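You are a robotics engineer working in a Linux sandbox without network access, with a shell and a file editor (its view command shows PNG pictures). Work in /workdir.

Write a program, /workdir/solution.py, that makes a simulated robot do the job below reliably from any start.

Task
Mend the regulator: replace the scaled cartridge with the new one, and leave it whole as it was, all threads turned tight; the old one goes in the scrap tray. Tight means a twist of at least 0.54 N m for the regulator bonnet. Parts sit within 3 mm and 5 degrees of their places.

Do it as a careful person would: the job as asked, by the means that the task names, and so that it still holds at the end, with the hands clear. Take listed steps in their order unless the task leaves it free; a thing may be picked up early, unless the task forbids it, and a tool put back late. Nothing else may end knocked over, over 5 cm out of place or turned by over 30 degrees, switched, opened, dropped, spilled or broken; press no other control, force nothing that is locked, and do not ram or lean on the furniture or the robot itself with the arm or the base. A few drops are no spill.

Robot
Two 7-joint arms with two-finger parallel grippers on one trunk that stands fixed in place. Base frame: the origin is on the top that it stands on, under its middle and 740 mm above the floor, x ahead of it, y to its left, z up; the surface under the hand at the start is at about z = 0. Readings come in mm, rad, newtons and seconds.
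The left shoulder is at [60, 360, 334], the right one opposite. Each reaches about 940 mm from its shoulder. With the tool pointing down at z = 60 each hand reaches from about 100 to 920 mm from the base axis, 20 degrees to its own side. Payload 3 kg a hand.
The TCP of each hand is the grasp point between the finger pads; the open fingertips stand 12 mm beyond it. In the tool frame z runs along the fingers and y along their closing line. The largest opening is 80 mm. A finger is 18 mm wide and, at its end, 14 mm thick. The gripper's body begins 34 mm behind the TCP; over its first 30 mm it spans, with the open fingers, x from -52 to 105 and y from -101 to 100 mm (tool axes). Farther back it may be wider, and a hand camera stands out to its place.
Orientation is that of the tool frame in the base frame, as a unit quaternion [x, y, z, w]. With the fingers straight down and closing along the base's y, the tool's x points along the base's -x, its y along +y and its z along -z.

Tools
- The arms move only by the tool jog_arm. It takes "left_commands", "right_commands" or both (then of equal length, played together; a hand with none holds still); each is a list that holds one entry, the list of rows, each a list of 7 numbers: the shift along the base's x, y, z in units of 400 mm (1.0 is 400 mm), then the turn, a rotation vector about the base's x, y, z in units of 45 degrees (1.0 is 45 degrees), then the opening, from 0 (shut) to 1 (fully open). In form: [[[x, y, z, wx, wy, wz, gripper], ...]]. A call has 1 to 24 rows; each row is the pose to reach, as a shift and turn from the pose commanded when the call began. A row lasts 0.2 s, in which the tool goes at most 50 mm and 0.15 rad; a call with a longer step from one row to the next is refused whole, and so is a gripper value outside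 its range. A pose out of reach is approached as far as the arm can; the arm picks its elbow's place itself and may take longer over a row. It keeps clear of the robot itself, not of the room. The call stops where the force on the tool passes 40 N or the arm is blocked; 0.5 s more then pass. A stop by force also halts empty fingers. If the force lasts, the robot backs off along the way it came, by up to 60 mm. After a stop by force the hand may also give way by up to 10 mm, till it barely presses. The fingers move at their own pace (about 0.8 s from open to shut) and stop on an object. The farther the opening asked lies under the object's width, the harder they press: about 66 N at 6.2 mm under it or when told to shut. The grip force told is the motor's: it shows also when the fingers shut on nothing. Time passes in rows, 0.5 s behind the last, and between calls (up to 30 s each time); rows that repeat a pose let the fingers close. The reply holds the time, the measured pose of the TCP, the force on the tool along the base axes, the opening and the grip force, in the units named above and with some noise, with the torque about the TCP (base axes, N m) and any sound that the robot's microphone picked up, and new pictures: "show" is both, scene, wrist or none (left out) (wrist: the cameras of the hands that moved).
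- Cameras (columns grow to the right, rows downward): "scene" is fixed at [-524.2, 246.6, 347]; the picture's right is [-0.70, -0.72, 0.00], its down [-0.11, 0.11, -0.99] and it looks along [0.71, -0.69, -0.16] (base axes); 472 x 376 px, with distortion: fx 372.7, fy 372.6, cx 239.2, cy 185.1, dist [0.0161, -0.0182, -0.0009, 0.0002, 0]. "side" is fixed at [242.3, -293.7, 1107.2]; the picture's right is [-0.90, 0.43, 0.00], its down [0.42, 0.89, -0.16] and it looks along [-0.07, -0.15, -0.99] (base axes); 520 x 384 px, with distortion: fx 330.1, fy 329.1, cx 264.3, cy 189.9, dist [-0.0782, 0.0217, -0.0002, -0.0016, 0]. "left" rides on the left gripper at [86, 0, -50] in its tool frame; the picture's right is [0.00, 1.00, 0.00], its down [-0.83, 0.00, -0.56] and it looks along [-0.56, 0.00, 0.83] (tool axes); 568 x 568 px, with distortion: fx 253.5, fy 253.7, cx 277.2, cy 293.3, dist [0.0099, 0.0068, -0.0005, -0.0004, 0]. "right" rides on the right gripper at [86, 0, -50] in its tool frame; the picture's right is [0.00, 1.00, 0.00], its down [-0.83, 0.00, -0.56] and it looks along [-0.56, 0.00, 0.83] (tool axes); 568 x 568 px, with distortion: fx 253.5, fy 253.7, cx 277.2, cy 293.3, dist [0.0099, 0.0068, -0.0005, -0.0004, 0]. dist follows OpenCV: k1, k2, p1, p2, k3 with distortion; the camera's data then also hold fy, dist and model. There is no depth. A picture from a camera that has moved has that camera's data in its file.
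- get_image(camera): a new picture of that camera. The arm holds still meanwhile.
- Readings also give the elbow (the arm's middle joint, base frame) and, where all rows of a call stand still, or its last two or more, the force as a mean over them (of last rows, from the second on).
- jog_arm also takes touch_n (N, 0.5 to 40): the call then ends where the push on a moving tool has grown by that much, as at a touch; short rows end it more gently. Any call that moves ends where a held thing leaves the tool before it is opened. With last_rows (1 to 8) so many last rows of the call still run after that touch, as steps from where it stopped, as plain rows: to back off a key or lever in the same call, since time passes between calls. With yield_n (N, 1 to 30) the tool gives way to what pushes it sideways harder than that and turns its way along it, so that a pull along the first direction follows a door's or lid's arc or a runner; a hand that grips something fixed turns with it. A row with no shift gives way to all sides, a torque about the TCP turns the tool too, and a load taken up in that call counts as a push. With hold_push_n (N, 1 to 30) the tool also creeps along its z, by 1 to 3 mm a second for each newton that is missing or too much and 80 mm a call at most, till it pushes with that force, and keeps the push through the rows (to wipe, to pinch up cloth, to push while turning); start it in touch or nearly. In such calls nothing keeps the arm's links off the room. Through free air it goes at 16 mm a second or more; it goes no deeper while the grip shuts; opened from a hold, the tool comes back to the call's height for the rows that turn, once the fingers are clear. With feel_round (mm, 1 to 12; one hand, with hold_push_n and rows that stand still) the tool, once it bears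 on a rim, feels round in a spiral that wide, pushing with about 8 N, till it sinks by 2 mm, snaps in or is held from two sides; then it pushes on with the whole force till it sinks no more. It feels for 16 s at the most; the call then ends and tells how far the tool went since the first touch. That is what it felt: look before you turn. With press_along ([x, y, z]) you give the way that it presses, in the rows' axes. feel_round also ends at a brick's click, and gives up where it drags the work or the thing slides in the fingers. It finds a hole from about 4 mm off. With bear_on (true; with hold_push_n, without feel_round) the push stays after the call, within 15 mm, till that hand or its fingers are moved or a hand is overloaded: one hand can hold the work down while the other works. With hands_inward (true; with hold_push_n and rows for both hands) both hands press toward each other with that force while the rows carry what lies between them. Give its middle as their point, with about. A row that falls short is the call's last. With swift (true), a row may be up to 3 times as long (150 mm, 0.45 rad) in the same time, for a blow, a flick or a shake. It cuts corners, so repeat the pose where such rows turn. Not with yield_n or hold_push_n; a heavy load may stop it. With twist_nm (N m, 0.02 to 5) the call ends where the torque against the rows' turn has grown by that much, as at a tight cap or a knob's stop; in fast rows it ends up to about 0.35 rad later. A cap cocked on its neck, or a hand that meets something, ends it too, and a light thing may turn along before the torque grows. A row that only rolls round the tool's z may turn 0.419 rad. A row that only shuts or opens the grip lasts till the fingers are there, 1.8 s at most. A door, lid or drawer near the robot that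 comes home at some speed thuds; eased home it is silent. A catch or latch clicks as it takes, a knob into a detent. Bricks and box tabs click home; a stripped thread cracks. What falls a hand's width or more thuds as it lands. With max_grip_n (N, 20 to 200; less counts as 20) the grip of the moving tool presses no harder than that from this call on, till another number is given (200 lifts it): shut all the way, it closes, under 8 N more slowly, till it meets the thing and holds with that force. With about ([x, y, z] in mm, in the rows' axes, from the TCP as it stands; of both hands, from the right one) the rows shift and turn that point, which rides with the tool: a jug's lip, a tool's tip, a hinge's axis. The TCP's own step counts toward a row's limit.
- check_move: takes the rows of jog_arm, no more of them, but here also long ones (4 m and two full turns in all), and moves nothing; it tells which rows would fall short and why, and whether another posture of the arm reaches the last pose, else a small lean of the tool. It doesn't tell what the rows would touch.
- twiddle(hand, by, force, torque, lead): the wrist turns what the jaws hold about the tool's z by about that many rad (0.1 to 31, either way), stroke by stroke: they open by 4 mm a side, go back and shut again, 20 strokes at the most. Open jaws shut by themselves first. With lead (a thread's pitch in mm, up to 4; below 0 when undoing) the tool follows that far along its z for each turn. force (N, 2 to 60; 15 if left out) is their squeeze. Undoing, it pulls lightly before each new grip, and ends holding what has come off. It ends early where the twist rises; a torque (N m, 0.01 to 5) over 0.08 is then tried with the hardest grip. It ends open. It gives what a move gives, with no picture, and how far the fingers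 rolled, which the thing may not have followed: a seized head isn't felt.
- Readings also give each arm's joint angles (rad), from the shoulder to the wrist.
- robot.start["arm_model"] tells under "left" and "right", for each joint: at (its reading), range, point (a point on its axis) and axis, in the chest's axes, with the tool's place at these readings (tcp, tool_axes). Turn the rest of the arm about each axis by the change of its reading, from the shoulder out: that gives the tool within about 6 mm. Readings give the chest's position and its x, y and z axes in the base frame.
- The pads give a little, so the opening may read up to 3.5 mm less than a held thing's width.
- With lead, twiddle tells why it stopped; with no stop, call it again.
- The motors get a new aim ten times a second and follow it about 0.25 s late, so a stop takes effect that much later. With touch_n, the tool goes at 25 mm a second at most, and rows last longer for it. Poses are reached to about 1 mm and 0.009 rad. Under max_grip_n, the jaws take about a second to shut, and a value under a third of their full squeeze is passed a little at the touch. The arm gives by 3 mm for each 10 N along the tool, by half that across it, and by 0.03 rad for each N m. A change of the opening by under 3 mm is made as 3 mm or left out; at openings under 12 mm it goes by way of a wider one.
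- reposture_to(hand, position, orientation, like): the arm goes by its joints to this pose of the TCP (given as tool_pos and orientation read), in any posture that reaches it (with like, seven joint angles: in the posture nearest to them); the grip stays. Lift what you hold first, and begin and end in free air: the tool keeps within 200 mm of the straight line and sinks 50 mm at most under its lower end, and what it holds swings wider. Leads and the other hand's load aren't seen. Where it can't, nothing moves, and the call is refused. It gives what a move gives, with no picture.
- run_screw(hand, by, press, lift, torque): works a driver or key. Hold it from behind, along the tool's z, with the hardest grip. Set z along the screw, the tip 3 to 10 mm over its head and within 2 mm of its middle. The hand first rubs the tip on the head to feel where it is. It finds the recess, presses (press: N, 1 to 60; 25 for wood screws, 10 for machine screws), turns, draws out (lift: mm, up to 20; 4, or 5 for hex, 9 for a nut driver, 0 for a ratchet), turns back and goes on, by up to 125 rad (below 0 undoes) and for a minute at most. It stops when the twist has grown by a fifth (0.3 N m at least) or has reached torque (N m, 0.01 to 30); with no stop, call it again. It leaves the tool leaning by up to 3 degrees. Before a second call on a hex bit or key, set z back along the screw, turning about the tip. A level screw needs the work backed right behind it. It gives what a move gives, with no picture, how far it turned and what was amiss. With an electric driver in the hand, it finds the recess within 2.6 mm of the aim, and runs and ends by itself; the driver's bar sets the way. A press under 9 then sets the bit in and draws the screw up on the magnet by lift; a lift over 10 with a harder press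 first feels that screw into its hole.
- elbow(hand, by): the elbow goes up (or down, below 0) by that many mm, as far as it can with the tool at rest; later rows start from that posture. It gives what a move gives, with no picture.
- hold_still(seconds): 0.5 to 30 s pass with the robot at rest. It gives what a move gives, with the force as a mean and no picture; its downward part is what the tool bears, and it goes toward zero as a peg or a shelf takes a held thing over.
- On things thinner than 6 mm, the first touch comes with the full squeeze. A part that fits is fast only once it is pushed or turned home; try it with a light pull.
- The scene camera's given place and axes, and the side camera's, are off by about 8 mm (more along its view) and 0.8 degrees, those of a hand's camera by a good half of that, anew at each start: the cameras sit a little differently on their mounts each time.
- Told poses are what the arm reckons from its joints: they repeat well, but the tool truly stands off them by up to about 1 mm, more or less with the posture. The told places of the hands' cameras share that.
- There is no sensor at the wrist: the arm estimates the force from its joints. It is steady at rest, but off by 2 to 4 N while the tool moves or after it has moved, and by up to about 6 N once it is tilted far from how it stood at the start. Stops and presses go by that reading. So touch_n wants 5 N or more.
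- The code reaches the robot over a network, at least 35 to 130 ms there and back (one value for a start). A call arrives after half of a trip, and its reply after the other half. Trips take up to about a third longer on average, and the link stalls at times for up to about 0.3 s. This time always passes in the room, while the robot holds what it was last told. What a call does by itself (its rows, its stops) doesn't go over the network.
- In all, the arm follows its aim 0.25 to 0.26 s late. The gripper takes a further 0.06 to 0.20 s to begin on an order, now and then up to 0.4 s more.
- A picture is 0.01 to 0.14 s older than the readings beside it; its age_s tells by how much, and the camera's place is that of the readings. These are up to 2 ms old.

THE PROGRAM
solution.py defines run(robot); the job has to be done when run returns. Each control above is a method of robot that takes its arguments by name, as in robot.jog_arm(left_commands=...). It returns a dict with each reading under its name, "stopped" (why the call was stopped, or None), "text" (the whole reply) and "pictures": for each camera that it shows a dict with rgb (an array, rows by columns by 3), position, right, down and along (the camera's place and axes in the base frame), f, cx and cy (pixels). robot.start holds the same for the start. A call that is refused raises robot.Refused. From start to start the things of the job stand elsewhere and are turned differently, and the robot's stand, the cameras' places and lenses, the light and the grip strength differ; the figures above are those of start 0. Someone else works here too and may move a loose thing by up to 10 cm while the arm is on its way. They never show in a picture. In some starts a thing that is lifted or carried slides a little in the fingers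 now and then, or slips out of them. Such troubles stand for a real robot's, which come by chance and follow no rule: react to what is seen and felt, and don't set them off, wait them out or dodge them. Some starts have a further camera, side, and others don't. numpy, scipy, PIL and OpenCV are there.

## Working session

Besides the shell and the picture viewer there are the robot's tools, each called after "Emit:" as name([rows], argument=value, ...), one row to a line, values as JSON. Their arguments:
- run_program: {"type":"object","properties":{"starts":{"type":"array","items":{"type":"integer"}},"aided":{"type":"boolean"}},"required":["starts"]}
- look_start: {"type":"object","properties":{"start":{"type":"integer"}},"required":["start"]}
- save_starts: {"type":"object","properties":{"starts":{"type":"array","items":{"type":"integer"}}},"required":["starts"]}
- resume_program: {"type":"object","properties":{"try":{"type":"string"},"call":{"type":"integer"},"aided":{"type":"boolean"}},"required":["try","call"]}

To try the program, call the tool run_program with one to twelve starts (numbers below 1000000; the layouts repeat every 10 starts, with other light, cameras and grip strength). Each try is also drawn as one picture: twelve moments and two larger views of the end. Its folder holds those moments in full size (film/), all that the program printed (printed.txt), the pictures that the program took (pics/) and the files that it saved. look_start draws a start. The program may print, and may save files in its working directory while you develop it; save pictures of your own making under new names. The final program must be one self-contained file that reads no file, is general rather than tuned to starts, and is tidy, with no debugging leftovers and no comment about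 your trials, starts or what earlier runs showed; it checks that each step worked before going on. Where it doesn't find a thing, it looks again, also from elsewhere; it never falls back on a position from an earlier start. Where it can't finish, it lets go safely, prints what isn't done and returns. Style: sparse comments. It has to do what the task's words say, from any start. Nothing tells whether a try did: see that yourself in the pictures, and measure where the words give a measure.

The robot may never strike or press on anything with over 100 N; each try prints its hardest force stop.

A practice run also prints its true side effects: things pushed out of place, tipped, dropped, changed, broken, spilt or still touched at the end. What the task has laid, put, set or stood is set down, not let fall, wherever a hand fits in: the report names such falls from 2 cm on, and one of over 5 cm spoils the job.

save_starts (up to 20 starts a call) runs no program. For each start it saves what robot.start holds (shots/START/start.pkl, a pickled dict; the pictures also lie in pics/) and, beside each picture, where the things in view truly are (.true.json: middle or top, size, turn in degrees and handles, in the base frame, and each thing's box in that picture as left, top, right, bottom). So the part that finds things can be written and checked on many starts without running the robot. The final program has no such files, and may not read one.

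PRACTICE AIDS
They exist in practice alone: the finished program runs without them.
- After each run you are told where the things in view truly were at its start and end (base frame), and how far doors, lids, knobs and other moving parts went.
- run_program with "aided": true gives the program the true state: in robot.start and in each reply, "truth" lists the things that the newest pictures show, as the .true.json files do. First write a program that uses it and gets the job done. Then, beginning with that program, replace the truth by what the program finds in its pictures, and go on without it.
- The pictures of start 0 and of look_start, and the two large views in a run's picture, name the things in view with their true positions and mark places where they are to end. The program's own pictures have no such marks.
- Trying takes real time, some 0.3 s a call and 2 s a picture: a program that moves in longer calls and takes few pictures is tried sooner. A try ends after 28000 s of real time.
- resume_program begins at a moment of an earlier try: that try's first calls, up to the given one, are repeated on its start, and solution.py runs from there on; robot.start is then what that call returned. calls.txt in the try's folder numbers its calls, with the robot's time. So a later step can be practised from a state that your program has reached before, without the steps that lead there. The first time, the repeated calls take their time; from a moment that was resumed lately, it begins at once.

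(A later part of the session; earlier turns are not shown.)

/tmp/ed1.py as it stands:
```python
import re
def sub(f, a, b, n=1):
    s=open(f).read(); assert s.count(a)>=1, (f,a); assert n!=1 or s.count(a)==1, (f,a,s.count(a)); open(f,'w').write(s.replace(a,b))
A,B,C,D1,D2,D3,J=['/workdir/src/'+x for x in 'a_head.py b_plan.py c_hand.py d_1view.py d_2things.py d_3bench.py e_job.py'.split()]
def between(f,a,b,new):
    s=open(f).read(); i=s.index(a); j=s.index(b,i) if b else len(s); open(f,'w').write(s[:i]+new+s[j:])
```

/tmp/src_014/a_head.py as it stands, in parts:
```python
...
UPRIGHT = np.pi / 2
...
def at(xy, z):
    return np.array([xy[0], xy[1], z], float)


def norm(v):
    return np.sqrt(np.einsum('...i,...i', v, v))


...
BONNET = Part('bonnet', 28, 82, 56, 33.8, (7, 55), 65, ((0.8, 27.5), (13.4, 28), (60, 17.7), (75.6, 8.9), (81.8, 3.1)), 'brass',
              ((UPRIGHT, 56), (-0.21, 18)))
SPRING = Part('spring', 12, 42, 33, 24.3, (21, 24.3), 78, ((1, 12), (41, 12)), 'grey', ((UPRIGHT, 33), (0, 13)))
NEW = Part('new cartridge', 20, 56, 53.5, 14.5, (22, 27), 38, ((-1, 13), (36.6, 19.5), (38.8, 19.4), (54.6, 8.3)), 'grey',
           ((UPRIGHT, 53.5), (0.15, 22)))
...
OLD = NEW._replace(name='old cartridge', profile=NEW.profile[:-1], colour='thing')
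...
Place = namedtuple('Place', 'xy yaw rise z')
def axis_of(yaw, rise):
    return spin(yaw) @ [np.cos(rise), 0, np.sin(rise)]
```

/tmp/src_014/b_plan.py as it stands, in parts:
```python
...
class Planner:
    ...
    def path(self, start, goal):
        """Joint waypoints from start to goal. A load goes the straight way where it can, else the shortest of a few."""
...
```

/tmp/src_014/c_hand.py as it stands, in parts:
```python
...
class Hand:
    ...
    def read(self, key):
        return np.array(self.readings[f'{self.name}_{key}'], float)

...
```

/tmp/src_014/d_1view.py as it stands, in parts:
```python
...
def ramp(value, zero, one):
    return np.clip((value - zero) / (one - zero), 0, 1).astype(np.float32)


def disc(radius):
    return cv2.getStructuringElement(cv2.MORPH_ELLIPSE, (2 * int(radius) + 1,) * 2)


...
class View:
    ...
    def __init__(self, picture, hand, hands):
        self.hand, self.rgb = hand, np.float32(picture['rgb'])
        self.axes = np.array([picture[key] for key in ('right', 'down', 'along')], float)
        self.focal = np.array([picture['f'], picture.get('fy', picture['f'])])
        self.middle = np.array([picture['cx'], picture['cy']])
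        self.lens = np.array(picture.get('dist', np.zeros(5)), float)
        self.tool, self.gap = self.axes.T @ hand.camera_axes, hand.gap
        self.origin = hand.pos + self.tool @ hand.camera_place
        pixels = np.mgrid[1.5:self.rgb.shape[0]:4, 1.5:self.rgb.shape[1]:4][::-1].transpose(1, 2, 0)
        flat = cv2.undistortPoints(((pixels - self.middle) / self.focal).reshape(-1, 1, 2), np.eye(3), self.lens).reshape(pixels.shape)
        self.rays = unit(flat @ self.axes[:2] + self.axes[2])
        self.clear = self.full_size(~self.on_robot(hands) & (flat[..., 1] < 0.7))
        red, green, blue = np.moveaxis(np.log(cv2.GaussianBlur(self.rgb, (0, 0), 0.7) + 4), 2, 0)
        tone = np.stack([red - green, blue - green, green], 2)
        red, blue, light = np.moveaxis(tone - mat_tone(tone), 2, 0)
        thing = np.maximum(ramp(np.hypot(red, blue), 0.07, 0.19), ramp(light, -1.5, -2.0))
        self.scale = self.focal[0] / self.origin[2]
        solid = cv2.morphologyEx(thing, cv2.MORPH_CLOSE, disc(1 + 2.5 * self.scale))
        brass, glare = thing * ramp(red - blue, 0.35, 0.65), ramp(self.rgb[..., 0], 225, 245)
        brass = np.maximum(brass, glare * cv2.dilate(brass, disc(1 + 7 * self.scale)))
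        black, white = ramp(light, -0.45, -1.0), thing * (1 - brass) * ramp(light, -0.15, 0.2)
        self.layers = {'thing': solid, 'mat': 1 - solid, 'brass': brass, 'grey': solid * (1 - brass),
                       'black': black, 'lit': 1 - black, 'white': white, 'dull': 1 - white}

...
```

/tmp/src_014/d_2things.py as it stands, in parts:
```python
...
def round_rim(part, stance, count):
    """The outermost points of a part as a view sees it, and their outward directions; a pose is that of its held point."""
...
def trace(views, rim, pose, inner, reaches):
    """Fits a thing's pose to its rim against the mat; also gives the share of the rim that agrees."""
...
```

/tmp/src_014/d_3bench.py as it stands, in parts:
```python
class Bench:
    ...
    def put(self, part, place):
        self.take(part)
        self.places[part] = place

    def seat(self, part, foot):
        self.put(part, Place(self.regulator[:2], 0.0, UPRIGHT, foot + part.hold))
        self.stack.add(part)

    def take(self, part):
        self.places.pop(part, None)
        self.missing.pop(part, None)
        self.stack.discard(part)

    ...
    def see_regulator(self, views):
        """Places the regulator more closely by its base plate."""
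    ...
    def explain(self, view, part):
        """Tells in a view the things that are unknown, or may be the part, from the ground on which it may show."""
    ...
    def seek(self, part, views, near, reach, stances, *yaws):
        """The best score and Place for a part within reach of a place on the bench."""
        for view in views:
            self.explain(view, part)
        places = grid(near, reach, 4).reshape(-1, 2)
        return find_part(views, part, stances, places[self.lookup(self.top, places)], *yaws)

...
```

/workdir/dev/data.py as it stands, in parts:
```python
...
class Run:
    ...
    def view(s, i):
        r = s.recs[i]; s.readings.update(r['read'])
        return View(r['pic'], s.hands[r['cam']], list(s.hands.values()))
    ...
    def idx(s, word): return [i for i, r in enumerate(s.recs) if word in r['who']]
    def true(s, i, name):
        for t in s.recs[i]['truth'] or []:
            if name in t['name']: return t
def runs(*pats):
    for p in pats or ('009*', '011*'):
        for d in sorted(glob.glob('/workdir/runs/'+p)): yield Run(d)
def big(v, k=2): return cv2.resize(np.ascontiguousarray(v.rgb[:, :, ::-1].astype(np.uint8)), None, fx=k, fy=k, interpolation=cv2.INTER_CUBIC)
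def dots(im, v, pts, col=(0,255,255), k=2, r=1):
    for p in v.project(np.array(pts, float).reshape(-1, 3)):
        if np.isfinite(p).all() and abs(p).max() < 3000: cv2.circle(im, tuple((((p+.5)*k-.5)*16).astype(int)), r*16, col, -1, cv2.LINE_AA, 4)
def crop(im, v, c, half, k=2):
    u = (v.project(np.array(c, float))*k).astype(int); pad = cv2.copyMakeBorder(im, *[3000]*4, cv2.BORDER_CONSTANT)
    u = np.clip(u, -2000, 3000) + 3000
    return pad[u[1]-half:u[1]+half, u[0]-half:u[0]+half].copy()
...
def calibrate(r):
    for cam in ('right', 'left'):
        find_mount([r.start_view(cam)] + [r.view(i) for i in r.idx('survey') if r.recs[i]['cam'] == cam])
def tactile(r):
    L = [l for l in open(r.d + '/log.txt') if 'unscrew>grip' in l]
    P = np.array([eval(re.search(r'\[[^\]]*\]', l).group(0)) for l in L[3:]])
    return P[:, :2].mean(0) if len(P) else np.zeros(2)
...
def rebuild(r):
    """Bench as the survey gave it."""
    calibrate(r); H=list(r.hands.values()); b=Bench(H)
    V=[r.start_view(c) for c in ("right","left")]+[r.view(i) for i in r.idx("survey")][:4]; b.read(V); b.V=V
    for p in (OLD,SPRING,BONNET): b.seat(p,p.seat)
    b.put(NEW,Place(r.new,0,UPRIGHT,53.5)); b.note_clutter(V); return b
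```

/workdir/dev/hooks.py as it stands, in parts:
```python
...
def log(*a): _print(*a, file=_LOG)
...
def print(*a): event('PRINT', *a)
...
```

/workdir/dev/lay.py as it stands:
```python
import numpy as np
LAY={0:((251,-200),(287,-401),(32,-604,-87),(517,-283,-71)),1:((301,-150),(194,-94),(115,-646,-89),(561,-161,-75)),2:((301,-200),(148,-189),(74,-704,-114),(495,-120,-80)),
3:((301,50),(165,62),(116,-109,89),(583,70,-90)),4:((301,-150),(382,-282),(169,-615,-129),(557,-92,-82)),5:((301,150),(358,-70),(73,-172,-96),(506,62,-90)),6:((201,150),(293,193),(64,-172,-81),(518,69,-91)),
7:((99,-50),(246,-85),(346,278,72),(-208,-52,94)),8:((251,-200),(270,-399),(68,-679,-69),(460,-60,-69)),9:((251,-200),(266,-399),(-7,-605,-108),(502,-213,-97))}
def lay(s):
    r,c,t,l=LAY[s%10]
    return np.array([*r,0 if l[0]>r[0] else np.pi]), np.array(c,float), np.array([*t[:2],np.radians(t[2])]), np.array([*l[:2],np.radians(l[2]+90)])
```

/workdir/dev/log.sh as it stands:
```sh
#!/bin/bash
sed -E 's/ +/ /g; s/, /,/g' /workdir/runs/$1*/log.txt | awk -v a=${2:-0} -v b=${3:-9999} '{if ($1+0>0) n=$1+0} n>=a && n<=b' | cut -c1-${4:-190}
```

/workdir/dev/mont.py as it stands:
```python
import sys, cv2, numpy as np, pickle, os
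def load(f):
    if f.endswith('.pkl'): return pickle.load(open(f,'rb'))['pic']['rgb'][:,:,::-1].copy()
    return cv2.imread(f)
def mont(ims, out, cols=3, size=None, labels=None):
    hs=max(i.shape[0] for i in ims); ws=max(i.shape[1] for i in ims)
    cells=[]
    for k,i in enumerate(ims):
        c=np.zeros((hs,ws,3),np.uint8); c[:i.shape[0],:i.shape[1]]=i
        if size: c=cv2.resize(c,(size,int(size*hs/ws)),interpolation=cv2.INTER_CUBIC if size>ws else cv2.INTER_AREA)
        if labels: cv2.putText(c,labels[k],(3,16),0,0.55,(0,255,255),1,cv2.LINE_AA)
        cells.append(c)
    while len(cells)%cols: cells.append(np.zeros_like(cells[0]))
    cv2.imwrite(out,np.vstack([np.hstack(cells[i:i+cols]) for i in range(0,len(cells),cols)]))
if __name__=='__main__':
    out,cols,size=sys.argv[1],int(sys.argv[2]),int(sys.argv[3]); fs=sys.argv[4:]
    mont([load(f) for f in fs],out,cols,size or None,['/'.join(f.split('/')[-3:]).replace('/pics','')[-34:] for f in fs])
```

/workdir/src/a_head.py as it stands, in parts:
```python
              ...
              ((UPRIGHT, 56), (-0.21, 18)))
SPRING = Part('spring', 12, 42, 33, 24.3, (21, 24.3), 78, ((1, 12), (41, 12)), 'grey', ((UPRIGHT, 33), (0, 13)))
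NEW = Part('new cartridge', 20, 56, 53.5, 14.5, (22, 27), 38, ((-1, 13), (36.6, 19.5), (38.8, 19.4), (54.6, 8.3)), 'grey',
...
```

```bash
cd /workdir; cat >> dev/data.py <<'E'
NAMES={NEW:'new cartridge',OLD:'scaled cartridge',SPRING:'regulator spring',BONNET:'regulator bonnet'}
def sync(r,i,b,target):
    """Puts the parts where they were last truly seen."""
    seen=r.recs[i]['seen']
    for p,nm in NAMES.items():
        b.take(p); t=seen.get(nm)
        if p is target or not t: continue
        c=np.array(t['centre'])
        if norm(c[:2]-b.regulator[:2])<10: b.seat(p,p.seat)
        elif t.get('tilt',0)<20 and c[2]<50: b.put(p,Place(c[:2],0,UPRIGHT,p.hold))
def middle(part,place): return at(place.xy,place.z)+(part.height/2-part.hold)*axis_of(place.yaw,place.rise)
E
cat > /tmp/c9.py <<'E'
import sys; sys.path.insert(0,'/workdir/dev')
from data import *
for d,part in (('014_start43',SPRING),('014_start25',SPRING),('014_start54',NEW),('014_start59',NEW),('013_start43',OLD)):
    r=Run('/workdir/runs/'+d,30); b=rebuild(r); I=r.idx('find')[:12]; V=[r.view(i) for i in I]
    sync(r,I[-1],b,part); c=np.array(r.recs[I[-1]]['seen'][NAMES[part]]['centre']); print(d,c)
    f=lambda s,p: '%.2f %s %.0f'%(s,'U' if p.rise==UPRIGHT else 'L%d'%np.degrees(p.yaw),norm(middle(part,p)[:2]-c[:2])) if p else '-'
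    print('  ',' | '.join(f(*b.seek(part,[v],c[:2],800,part.stances)) for v in V))
    print('  ',' | '.join(f(*b.seek(part,[v,w],c[:2],80,part.stances)) for v,w in zip(V,V[1:])),flush=True)
E
cat > /tmp/c10.py <<'E'
import sys; sys.path.insert(0,'/workdir/dev')
from data import *
for r in runs(*sys.argv[1:]):
    b=rebuild(r); cl=b.fixed.pop('clutter'); b.take(NEW)
    S=[b.seek(NEW,[v],b.regulator,800,NEW.stances[:1]) for v in b.V]
    T=[s for s,p in S if p and norm(p.xy-r.new)<20]; F=[s for s,p in S if p and norm(p.xy-r.new)>20]
    out='T %.2f F %.2f'%(max(T+[0]),max(F+[0])); b.fixed['clutter']=cl
    V=[r.view(i) for i in r.idx('reach_bonnet')[:2]]; b.see_regulator(V); out+=' reg %s'%(b.regulator[:2]-tactile(r)).round(1)
    for i in r.idx('approach')[:6]:
        w=r.recs[i]['who']; part=NEW if 'fit_new' in w else BONNET if 'screw_on' in w else SPRING
        t=r.true(i,NAMES[part])
        if 'scrap' in w or not t or t['tilt']>20: continue
        sync(r,i,b,part)
        v=r.view(i); s,p=b.seek(part,[v],np.array(t['centre'][:2]),136,part.stances[:1])
        pose,sh=trace([v],round_rim(part,p[2:],72),np.r_[p.xy,p.yaw],'thing',(5,3,2))
        out+=' | %s %.2f %.1f %.2f'%(part.name[0],s,norm(pose[:2]-t['centre'][:2]),sh)
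    print(r.n,out,flush=True)
E
(python3 /tmp/c10.py '014*' > /tmp/c10_old.txt 2>&1 &) ; sleep 3
python3 - <<'E'
exec(open('/tmp/ed1.py').read())
sub(D1,"""        thing = np.maximum(ramp(np.hypot(red, blue), 0.07, 0.19), ramp(light, -1.5, -2.0))
        self.scale = self.focal[0] / self.origin[2]
        solid = cv2.morphologyEx(thing, cv2.MORPH_CLOSE, disc(1 + 2.5 * self.scale))
""","""        thing = np.maximum(ramp(np.hypot(red, blue), 0.07, 0.19), ramp(light, -1.5, -2.0))
        self.scale = self.focal[0] / self.origin[2]
        grey, wire = np.log(cv2.GaussianBlur(self.rgb.mean(2), (0, 0), 0.6) + 25), disc(1 + 2.5 * self.scale)
        fine = cv2.morphologyEx(grey, cv2.MORPH_CLOSE, wire) - cv2.morphologyEx(grey, cv2.MORPH_OPEN, wire)
        solid = cv2.morphologyEx(np.maximum(thing, ramp(fine, 0.09, 0.18)), cv2.MORPH_CLOSE, wire)
""")
sub(D1,"'dull': 1 - white}","'dull': 1 - white,\n                       'wiry': cv2.morphologyEx(ramp(fine, 0.07, 0.2), cv2.MORPH_CLOSE, wire)}")
sub(A,"((1, 12), (41, 12)), 'grey'","((1, 12), (41, 12)), 'wiry'")
E
python3 /tmp/c9.py; python3 /tmp/c10.py '014*' > /tmp/c10_new.txt 2>&1; cat /tmp/c10_old.txt /tmp/c10_new.txt
```

```text
014_start43 [463. 218.  13.]
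   0.57 U 11 | 0.79 U 11 | 0.36 L41 8 | 0.33 L22 5 | 0.82 U 11 | 0.41 L0 5 | 0.29 L-3 8 | 0.76 U 5 | 0.82 U 11 | 0.34 L213 7 | 0.54 L-7 3 | 0.84 U 10
   0.68 U 11 | 0.43 L0 1 | 0.34 L22 6 | 0.44 U 9 | 0.47 L0 2 | 0.29 L0 3 | 0.43 L0 3 | 0.61 L0 3 | 0.44 L0 2 | 0.37 L0 2 | 0.52 L-7 3
014_start25 [198.  92.  13.]
   0.37 L97 6 | 0.64 L93 0 | 0.61 L93 1 | 0.97 L97 1 | 0.44 L303 4 | 0.88 L281 1 | 0.91 U 4 | 0.37 L277 5 | 0.90 L97 1 | 0.42 L300 4 | 0.49 L300 4 | 0.92 L277 0
   0.45 L105 5 | 0.62 L93 0 | 0.77 L93 1 | 0.49 L277 1 | 0.46 L101 1 | 0.88 L281 0 | 0.54 L97 3 | 0.51 L97 2 | 0.56 L93 2 | 0.34 L300 5 | 0.50 L300 5
014_start54 [ 412. -417.   18.]
   0.36 L180 3 | 0.52 L187 2 | 0.50 L187 2 | 0.52 L187 1 | 0.53 L187 1 | 0.52 L187 2 | 0.52 L187 1 | 0.57 L187 2 | 0.50 L180 2 | 0.51 L187 2 | 0.53 L187 2 | 0.49 L187 2
   0.41 L187 1 | 0.49 L187 2 | 0.50 L187 2 | 0.53 L187 1 | 0.51 L187 2 | 0.51 L187 2 | 0.54 L187 2 | 0.52 L187 2 | 0.49 L187 2 | 0.52 L187 2 | 0.49 L187 2
014_start59 [ 289. -394.   18.]
   0.42 L14 6 | 0.68 L14 6 | 0.43 L14 5
   0.42 L14 6 | 0.39 L14 6
013_start43 [453.  75.  18.]
   0.76 L14 1 | 0.64 L221 9 | 0.58 L210 8 | 0.66 L7 2 | 0.60 L210 7 | 0.64 L217 7 | 0.59 L210 7
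   0.66 L14 3 | 0.61 L221 9 | 0.57 L221 8 | 0.57 L224 8 | 0.61 L213 7 | 0.60 L213 7
25 T 0.78 F 0.17 reg [301.1 151.4] | n 1.00 2.1 1.00 | n 0.42 0.6 0.50 | s 1.00 1.2 1.00 | s 0.94 0.4 0.88
40 T 0.82 F 0.06 reg [ 251.2 -201.1] | n 1.00 2.2 1.00 | n 0.76 0.9 0.92 | s 1.00 0.7 1.00 | s 1.00 0.6 1.00 | b 0.98 1.5 1.00 | b 0.82 0.7 1.00
43 T 0.63 F 0.21 reg [301.6  50. ] | n 0.95 1.0 1.00 | n 0.75 1.5 1.00 | s 1.00 0.3 1.00 | s 0.90 0.3 0.84
48 T 0.90 F 0.00 reg [ 249.9 -200.3] | n 0.87 1.0 0.87 | n 0.47 0.2 0.48 | s 0.60 0.5 0.57 | s 0.48 0.6 0.29 | b 0.94 0.8 1.00 | b 0.70 0.3 0.90
50 T 1.00 F 0.06 reg [ 250.4 -199.7] | n 0.94 1.4 0.96 | n 0.75 1.0 0.91 | s 1.00 1.7 1.00 | s 1.00 1.2 1.00 | b 0.97 1.2 1.00 | b 0.78 1.1 1.00
51 T 0.72 F 0.22 reg [ 300.7 -148.6] | n 1.00 1.1 1.00 | n 0.66 0.9 0.92 | s 0.99 2.4 1.00 | s 0.97 1.4 1.00 | b 0.95 2.1 1.00 | b 0.68 1.1 0.87
52 T 0.59 F 0.16 reg [ 301.3 -200.3] | n 0.85 0.2 0.97 | n 0.62 0.8 0.93 | s 1.00 1.5 1.00 | s 0.86 1.0 0.87 | b 0.99 0.8 1.00 | b 0.80 0.4 0.99
54 T 0.83 F 0.00 reg [ 300.  -149.9] | n 0.84 0.9 0.85 | n 0.43 0.9 0.66
55 T 0.83 F 0.19 reg [300.6 150.8] | n 1.00 0.8 1.00 | n 0.41 0.8 0.59 | s 1.00 0.5 0.99 | s 0.96 0.5 0.93 | b 0.95 0.7 1.00 | b 0.78 1.1 1.00
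56 T 0.88 F 0.00 reg [201.3 150.3] | n 0.94 1.2 0.98 | n 0.53 1.0 0.68 | s 1.00 0.7 1.00 | s 0.86 0.9 0.79 | b 0.93 0.3 0.96 | b 0.68 0.4 0.74
57 T 0.77 F 0.00 reg [ 98.2 -48.6] | n 1.00 1.7 1.00 | n 0.80 0.7 0.91 | s 1.00 0.9 1.00 | s 1.00 1.2 1.00 | b 0.95 1.7 1.00 | b 0.78 1.0 1.00
59 T 0.72 F 0.21 reg [ 249.8 -199.5] | n 1.00 0.1 1.00 | n 0.70 0.6 0.86 | s 1.00 1.1 1.00 | s 0.99 0.5 1.00
25 T 0.81 F 0.17 reg [301.3 151.2] | n 1.00 2.0 1.00 | n 0.44 0.3 0.48 | s 1.00 2.0 1.00 | s 0.90 1.0 0.73
40 T 0.89 F 0.06 reg [ 251.3 -201. ] | n 1.00 2.1 1.00 | n 0.76 0.9 0.93 | s 1.00 1.1 1.00 | s 1.00 0.7 0.94 | b 0.98 1.5 1.00 | b 0.82 0.7 1.00
43 T 0.68 F 0.21 reg [301.9  50. ] | n 0.99 1.3 1.00 | n 0.75 1.4 1.00 | s 0.95 0.6 1.00 | s 0.91 2.0 0.80
48 T 0.90 F 0.00 reg [ 250.1 -200.3] | n 0.87 1.0 0.88 | n 0.47 0.8 0.49 | s 0.52 1.0 0.57 | s 0.45 5.9 0.21 | b 0.94 0.8 1.00 | b 0.70 0.3 0.89
50 T 1.00 F 0.06 reg [ 250.5 -199.6] | n 0.94 1.4 0.96 | n 0.74 1.1 0.90 | s 0.88 1.2 1.00 | s 1.00 0.2 1.00 | b 0.97 1.2 1.00 | b 0.78 1.1 1.00
51 T 0.80 F 0.22 reg [ 301.  -148.4] | n 1.00 1.2 1.00 | n 0.63 0.8 0.87 | s 0.82 2.3 1.00 | s 0.96 0.9 0.90 | b 0.95 2.1 1.00 | b 0.68 1.1 0.87
52 T 0.71 F 0.16 reg [ 301.6 -200.2] | n 0.85 0.5 0.97 | n 0.63 0.8 0.89 | s 0.88 1.5 1.00 | s 0.84 2.6 0.74 | b 0.99 0.8 1.00 | b 0.80 0.4 0.99
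54 T 0.88 F 0.00 reg [ 300.1 -149.9] | n 0.83 0.9 0.84 | n 0.44 0.8 0.62
55 T 0.83 F 0.19 reg [300.7 150.8] | n 1.00 0.7 1.00 | n 0.45 0.6 0.55 | s 0.94 1.3 1.00 | s 0.95 1.1 0.78 | b 0.95 0.7 1.00 | b 0.78 1.1 1.00
56 T 0.95 F 0.00 reg [201.5 150.3] | n 0.92 1.1 0.98 | n 0.53 1.2 0.55 | s 0.96 1.5 1.00 | s 0.86 2.2 0.84 | b 0.93 0.3 0.96 | b 0.66 0.5 0.71
57 T 0.78 F 0.00 reg [ 98.2 -48.6] | n 1.00 1.8 1.00 | n 0.81 0.7 0.92 | s 0.71 0.8 1.00 | s 1.00 0.9 0.95 | b 0.95 1.7 1.00 | b 0.78 1.0 1.00
59 T 0.77 F 0.21 reg [ 250.2 -199.5] | n 1.00 0.1 1.00 | n 0.72 0.3 0.90 | s 0.68 1.0 1.00 | s 0.99 0.2 0.95
```

```bash
cd /workdir; cat > /tmp/v3.py <<'E'
import sys; sys.path.insert(0,'/workdir/dev')
from data import *
rows=[[],[],[],[]]
def show(v,part,p,k,half=110):
    c=middle(part,p); rim=round_rim(part,p[2:],36)(v,np.r_[p.xy,p.yaw])[0]
    a=big(v,k); dots(a,v,rim,k=k); rows[0].append(crop(a,v,c,half,k))
    for j,l in enumerate(('thing','wiry','unknown')):
        im=cv2.resize(np.uint8(np.dstack([v.layers[l]]*3)*255),None,fx=k,fy=k,interpolation=cv2.INTER_NEAREST); dots(im,v,rim,(0,0,255),k); rows[j+1].append(crop(im,v,c,half,k))
for d,js,p in (('014_start25',(0,1,4,7),Place(np.array([197.,104]),np.radians(97),0,13)),('014_start43',(0,2,3),Place(np.array([475.,218]),0,0,13))):
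    r=Run('/workdir/runs/'+d,30); b=rebuild(r); I=r.idx('find')[:12]; sync(r,I[-1],b,SPRING)
    for j in js:
        v=r.view(I[j]); b.explain(v,SPRING); show(v,SPRING,p,5)
r=Run('/workdir/runs/014_start48'); b=rebuild(r)
for i in r.idx('approach')[2:4]:
    sync(r,i,b,SPRING); v=r.view(i); b.explain(v,SPRING); show(v,SPRING,Place(np.array(r.true(i,'spring')['centre'][:2]),0,UPRIGHT,33),2)
cv2.imwrite('view/a.png',np.vstack([np.hstack(x) for x in rows]))
E
python3 /tmp/v3.py
```

```text
(no output)
```

View /workdir/view/a.png

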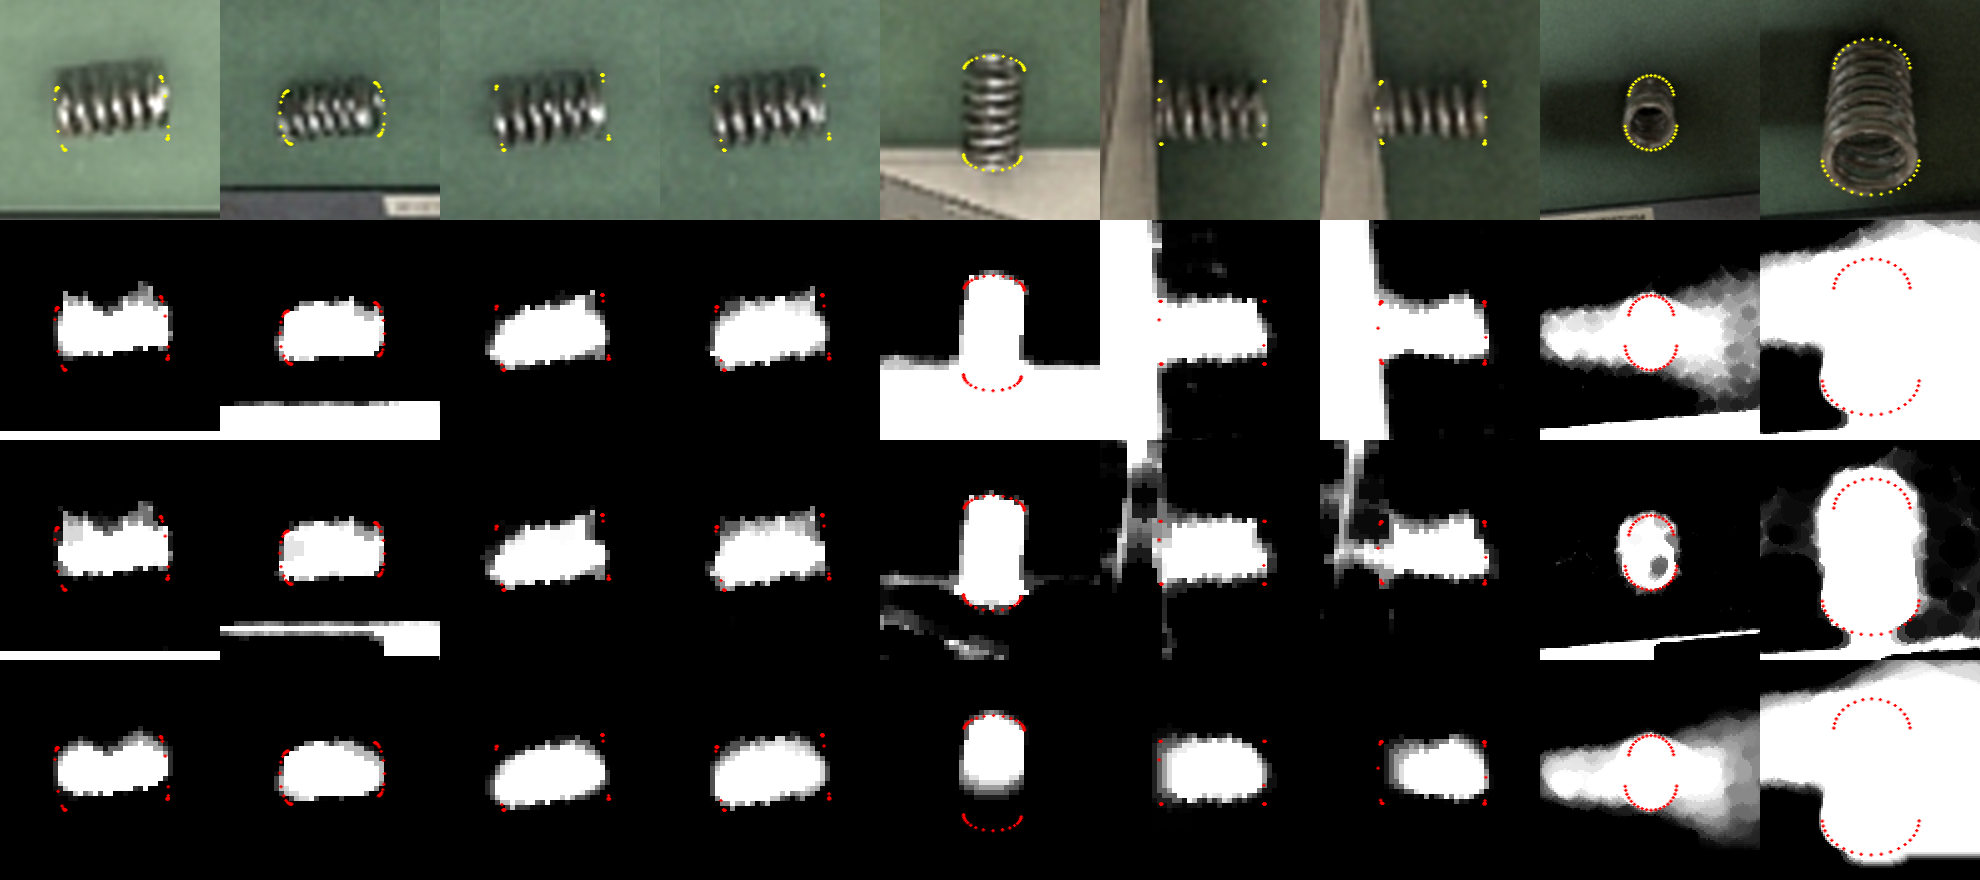

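```bash
cd /workdir; cat > /tmp/v4.py <<'E'
import sys; sys.path.insert(0,'/workdir/dev')
from data import *
ims=[]
r=Run('/workdir/runs/014_start59',30); calibrate(r)
for i in r.idx('approach')[2:6]:
    t=r.true(i,'new'); v=r.view(i)
    if t: ims.append(crop(big(v,3),v,t['centre'],240,3))
r=Run('/workdir/runs/014_start51',30); calibrate(r)
for i in r.idx('approach')[-2:]+r.idx('approach')[:2]:
    t=r.true(i,'regulator bonnet' if len(ims)<6 else 'new'); v=r.view(i)
    if t: ims.append(crop(big(v,2),v,t['centre'],240,2))
mont(ims,'view/a.png',4)
E
python3 /tmp/v4.py; dev/log.sh 014_start59 146 190 170 | grep -v travel
```

```text
146 fit_new>fit>recall>find PIC p14 
 # find_part new cartridge 0.35 [ 307.9 -390.3 0.2 0.15] true [289.0,-394.0,18.0] 80 -88.0
 # station l [ 309.18 -390.05 22.2 ] yaw 3.34 lean -0.30 sweep 0.0 room -22
 # station r [ 309.18 -390.05 22.2 ] yaw 3.34 lean -0.30 sweep 0.0 room -20
 # station l [ 310.77 -389.73 22.44] yaw 0.00 lean 0.70 sweep 0.0 room -inf
 # station r [ 310.77 -389.73 22.44] yaw 0.20 lean 0.70 sweep 0.0 room -27
 # station l [ 310.25 -389.83 22.36] yaw 0.00 lean 0.50 sweep 0.0 room -inf
 # station r [ 310.25 -389.83 22.36] yaw 0.20 lean 0.50 sweep 0.0 room 15
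 # station r [ 250.61 -200.24 91.5 ] yaw -2.45 lean -0.92 sweep 0.0 room 76
 # station l [ 307.9 -390.3 22. ] yaw 3.34 lean 0.00 sweep 0.0 room -11
 # station r [ 307.9 -390.3 22. ] yaw 3.34 lean 0.00 sweep 0.0 room -3015
 # station l [ 307.9 -390.3 22. ] yaw 0.20 lean 0.00 sweep 0.0 room -11
 # station r [ 307.9 -390.3 22. ] yaw 0.20 lean 0.00 sweep 0.0 room -3055
 # station l [ 277.34 -396.34 17.29] yaw 0.20 lean 0.00 sweep 0.0 room -17
 # station r [ 277.34 -396.34 17.29] yaw 0.00 lean 0.00 sweep 0.0 room -inf
 # station l [ 277.34 -396.34 17.29] yaw 3.34 lean 0.00 sweep 0.0 room -17
 # station r [ 277.34 -396.34 17.29] yaw 0.00 lean 0.00 sweep 0.0 room -inf
 # station l [ 283.16 -395.19 18.19] yaw 1.77 lean 0.00 sweep 0.0 room 4
 # station r [ 283.16 -395.19 18.19] yaw 0.00 lean 0.00 sweep 0.0 room -inf
 # station l [ 283.16 -395.19 18.19] yaw 4.91 lean 0.00 sweep 0.0 room -16
 # station r [ 283.16 -395.19 18.19] yaw 0.00 lean 0.00 sweep 0.0 room -inf
 # station l [ 277.34 -396.34 17.29] yaw 0.20 lean 0.40 sweep 0.0 room -17
 # station r [ 277.34 -396.34 17.29] yaw 0.20 lean 0.40 sweep 0.0 room -17
 # station l [ 277.34 -396.34 17.29] yaw 3.34 lean 0.40 sweep 0.0 room -61
 # station r [ 277.34 -396.34 17.29] yaw 3.34 lean 0.40 sweep 0.0 room -25
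 # station l [ 283.16 -395.19 18.19] yaw 1.77 lean 0.40 sweep 0.0 room -15
 # station r [ 283.16 -395.19 18.19] yaw 0.00 lean 0.40 sweep 0.0 room -inf
 # station l [ 283.16 -395.19 18.19] yaw 0.00 lean 0.40 sweep 0.0 room -inf
 # station r [ 283.16 -395.19 18.19] yaw 4.91 lean 0.40 sweep 0.0 room 8
 # station l [ 277.34 -396.34 17.29] yaw 0.00 lean 0.75 sweep 0.0 room -inf
 # station r [ 277.34 -396.34 17.29] yaw 0.20 lean 0.75 sweep 0.0 room -11
 # station l [ 277.34 -396.34 17.29] yaw 3.34 lean 0.75 sweep 0.0 room -104
 # station r [ 277.34 -396.34 17.29] yaw 0.00 lean 0.75 sweep 0.0 room -inf
 # station l [ 283.16 -395.19 18.19] yaw 1.77 lean 0.75 sweep 0.0 room -28
 # station r [ 283.16 -395.19 18.19] yaw 0.00 lean 0.75 sweep 0.0 room -inf
 # station l [ 283.16 -395.19 18.19] yaw 0.00 lean 0.75 sweep 0.0 room -inf
 # station r [ 283.16 -395.19 18.19] yaw 4.91 lean 0.75 sweep 0.0 room 6
147 fit_new>fit>fetch>pick>approach>open_for r t352 cpu13.8 [311.4,-524.2,399.5] y89.8 F [-0.2,0.8,-2.0] T -0.04 g 38.4 
150 fit_new>fit>fetch>pick>approach PIC p15 
 # find_part new cartridge 0.57 [ 309.9 -387.3 0.26 0.15] true [289.0,-394.0,18.0] 80 -88.0
 # trace [ 310.32 -387.9 0.25] 0.97
151 fetch>pick>approach>descend>go r t363 [312.7,-387.3,80.3] y14.2 F [1.9,-1.2,1.2] T 0.02 g 38.4 
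152 fit_new>fit>fetch>pick>approach PIC p16 
 # find_part new cartridge 0.62 [ 312.32 -386.9 0.25 0.15] true [289.0,-394.0,18.0] 80 -88.0
 # trace [ 311.9 -387.95 0.25] 0.96
153 fetch>pick>approach>descend>go r t365 [314.7,-387.8,62.4] y14.3 F [1.3,0.7,-0.2] T 0.31 g 38.4 
154 fit>fetch>pick>approach>feel r t368 [314.6,-387.4,22.2] y14.3 F [1.6,0.7,-0.7] T 0.23 g 38.4 
155 fit_new>fit>fetch>pick>grip r t370 [314.5,-387.4,22.2] y14.3 F [1.5,0.8,-0.8] T 0.22 g 14.7 [tridge [22. 0. 17.] t80] 
156 fit>fetch>pick>rise>go r t372 [314.3,-387.1,215.1] y14.2 F [3.2,1.5,-2.9] T 0.14 g 14.7 [tridge [22. -0. 17.] t80] 
160 fit_new>fit>descend>go r t382 [250.3,-200.3,145.4] y-140.6 F [2.9,-0.3,-1.4] T 0.29 g 14.7 [tridge [22. 0. 16.] t1] 
161 fit_new>fit>go r t383 [250.3,-200.3,145.4] y-140.6 F [2.8,-0.3,-1.5] T 0.31 g 14.7 [tridge [22. 0. 16.] t1] 
162 fit_new>fit>feel r t388 [250.8,-200.7,125.5] y-140.6 F [1.2,-1.8,8.3] T 0.33 g 14.7 [tridge [22. -1. 16.] t1] 
163 fit_new>fit>feel r t393 [251.6,-200.1,105.8] y-140.3 F [1.3,0.0,15.2] T 0.35 g 14.7 [tridge [22. 0. 17.] t2] 
164 fit_new>fit>feel r t397 [251.1,-200.3,94.3] y-140.3 F [3.2,0.6,0.8] T 0.39 g 14.7 [tridge [23. -0. 17.] t1] STOP
165 fit_new>fit>release>open_for r t398 [251.2,-200.3,94.3] y-140.3 F [3.2,0.4,-0.1] T 0.37 g 38.7 
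166 fit_new>fit>rise>go r t400 [250.6,-200.6,214.7] y-140.2 F [2.9,1.3,-3.0] T 0.26 g 38.7 
 # station l [ 250.61 -200.24 106. ] yaw 3.07 lean 0.00 sweep 0.0 room 83
167 fit_new>probe l t403 [270.3,687.5,440.2] y-94.3 F [1.6,0.8,-1.1] T -0.05 g 0.0 
173 fit_new>probe>descend>go l t416 [250.3,-200.0,147.9] y176.0 F [-0.4,0.4,0.2] T -0.03 g 0.0 
174 fit_new>probe>feel l t422 [250.8,-200.3,126.7] y176.0 F [0.2,0.5,1.1] T -0.07 g 0.0 
175 fit_new>probe>feel l t427 [251.0,-200.5,107.1] y176.0 F [0.0,0.8,0.9] T 0.06 g 0.0 STOP
176 fit_new>probe>go l t428 [251.2,-200.5,109.2] y176.0 F [-0.6,0.6,-0.6] T -0.03 g 0.0 
177 fit_new>probe>feel l t432 [250.4,-201.6,106.5] y176.1 F [0.6,0.8,0.5] T -0.01 g 0.0 STOP
178 fit_new>probe>rise>go l t433 [250.6,-200.2,214.7] y176.1 F [0.3,0.0,-1.3] T -0.1 g 0.0 
 # station l [416.09 232.29 33. ] yaw -2.77 lean 0.00 sweep 0.0 room 61
 # station l [ 250.61 -200.24 111. ] yaw 3.16 lean 0.00 sweep 0.0 room 90
179 fit>fetch>pick>approach>open_for l t436 cpu1.3 [250.5,-200.2,214.3] y176.0 F [0.3,0.0,-1.3] T -0.11 g 48.0 
184 fit>fetch>pick>approach PIC p17 
 # find_part spring 1.00 [414.09 233.29 0. 1.57] true [416.0,232.0,21.0] 0 0.0
 # trace [414.93 232.32 0. ] 1.00
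185 fetch>pick>approach>descend>go l t449 [414.9,231.8,80.3] y-158.8 F [0.8,1.8,1.2] T -0.03 g 48.0 
186 fit>fetch>pick>approach PIC p18 
 # find_part spring 0.99 [415.93 233.32 0. 1.57] true [416.0,232.0,21.0] 0 0.0
 # trace [415.36 232.05 0. ] 1.00
187 fetch>pick>approach>descend>go l t452 [415.3,232.2,62.2] y-158.8 F [0.3,1.6,1.2] T 0.01 g 48.0 
188 fit>fetch>pick>approach>feel l t454 [415.4,232.0,32.8] y-158.8 F [-0.1,1.3,2.9] T 0.1 g 48.0 
189 fit>fetch>pick>grip l t455 [415.4,232.1,32.9] y-158.4 F [0.2,0.9,2.8] T 0.08 g 24.9 [spring [ 1. -1. 12.] t0] 
190 fit>fetch>pick>rise>go l t457 [415.2,231.9,215.8] y-158.4 F [-0.1,1.9,-0.1] T -0.08 g 24.9 [spring [ 1. -1. 12.] t0] 
```

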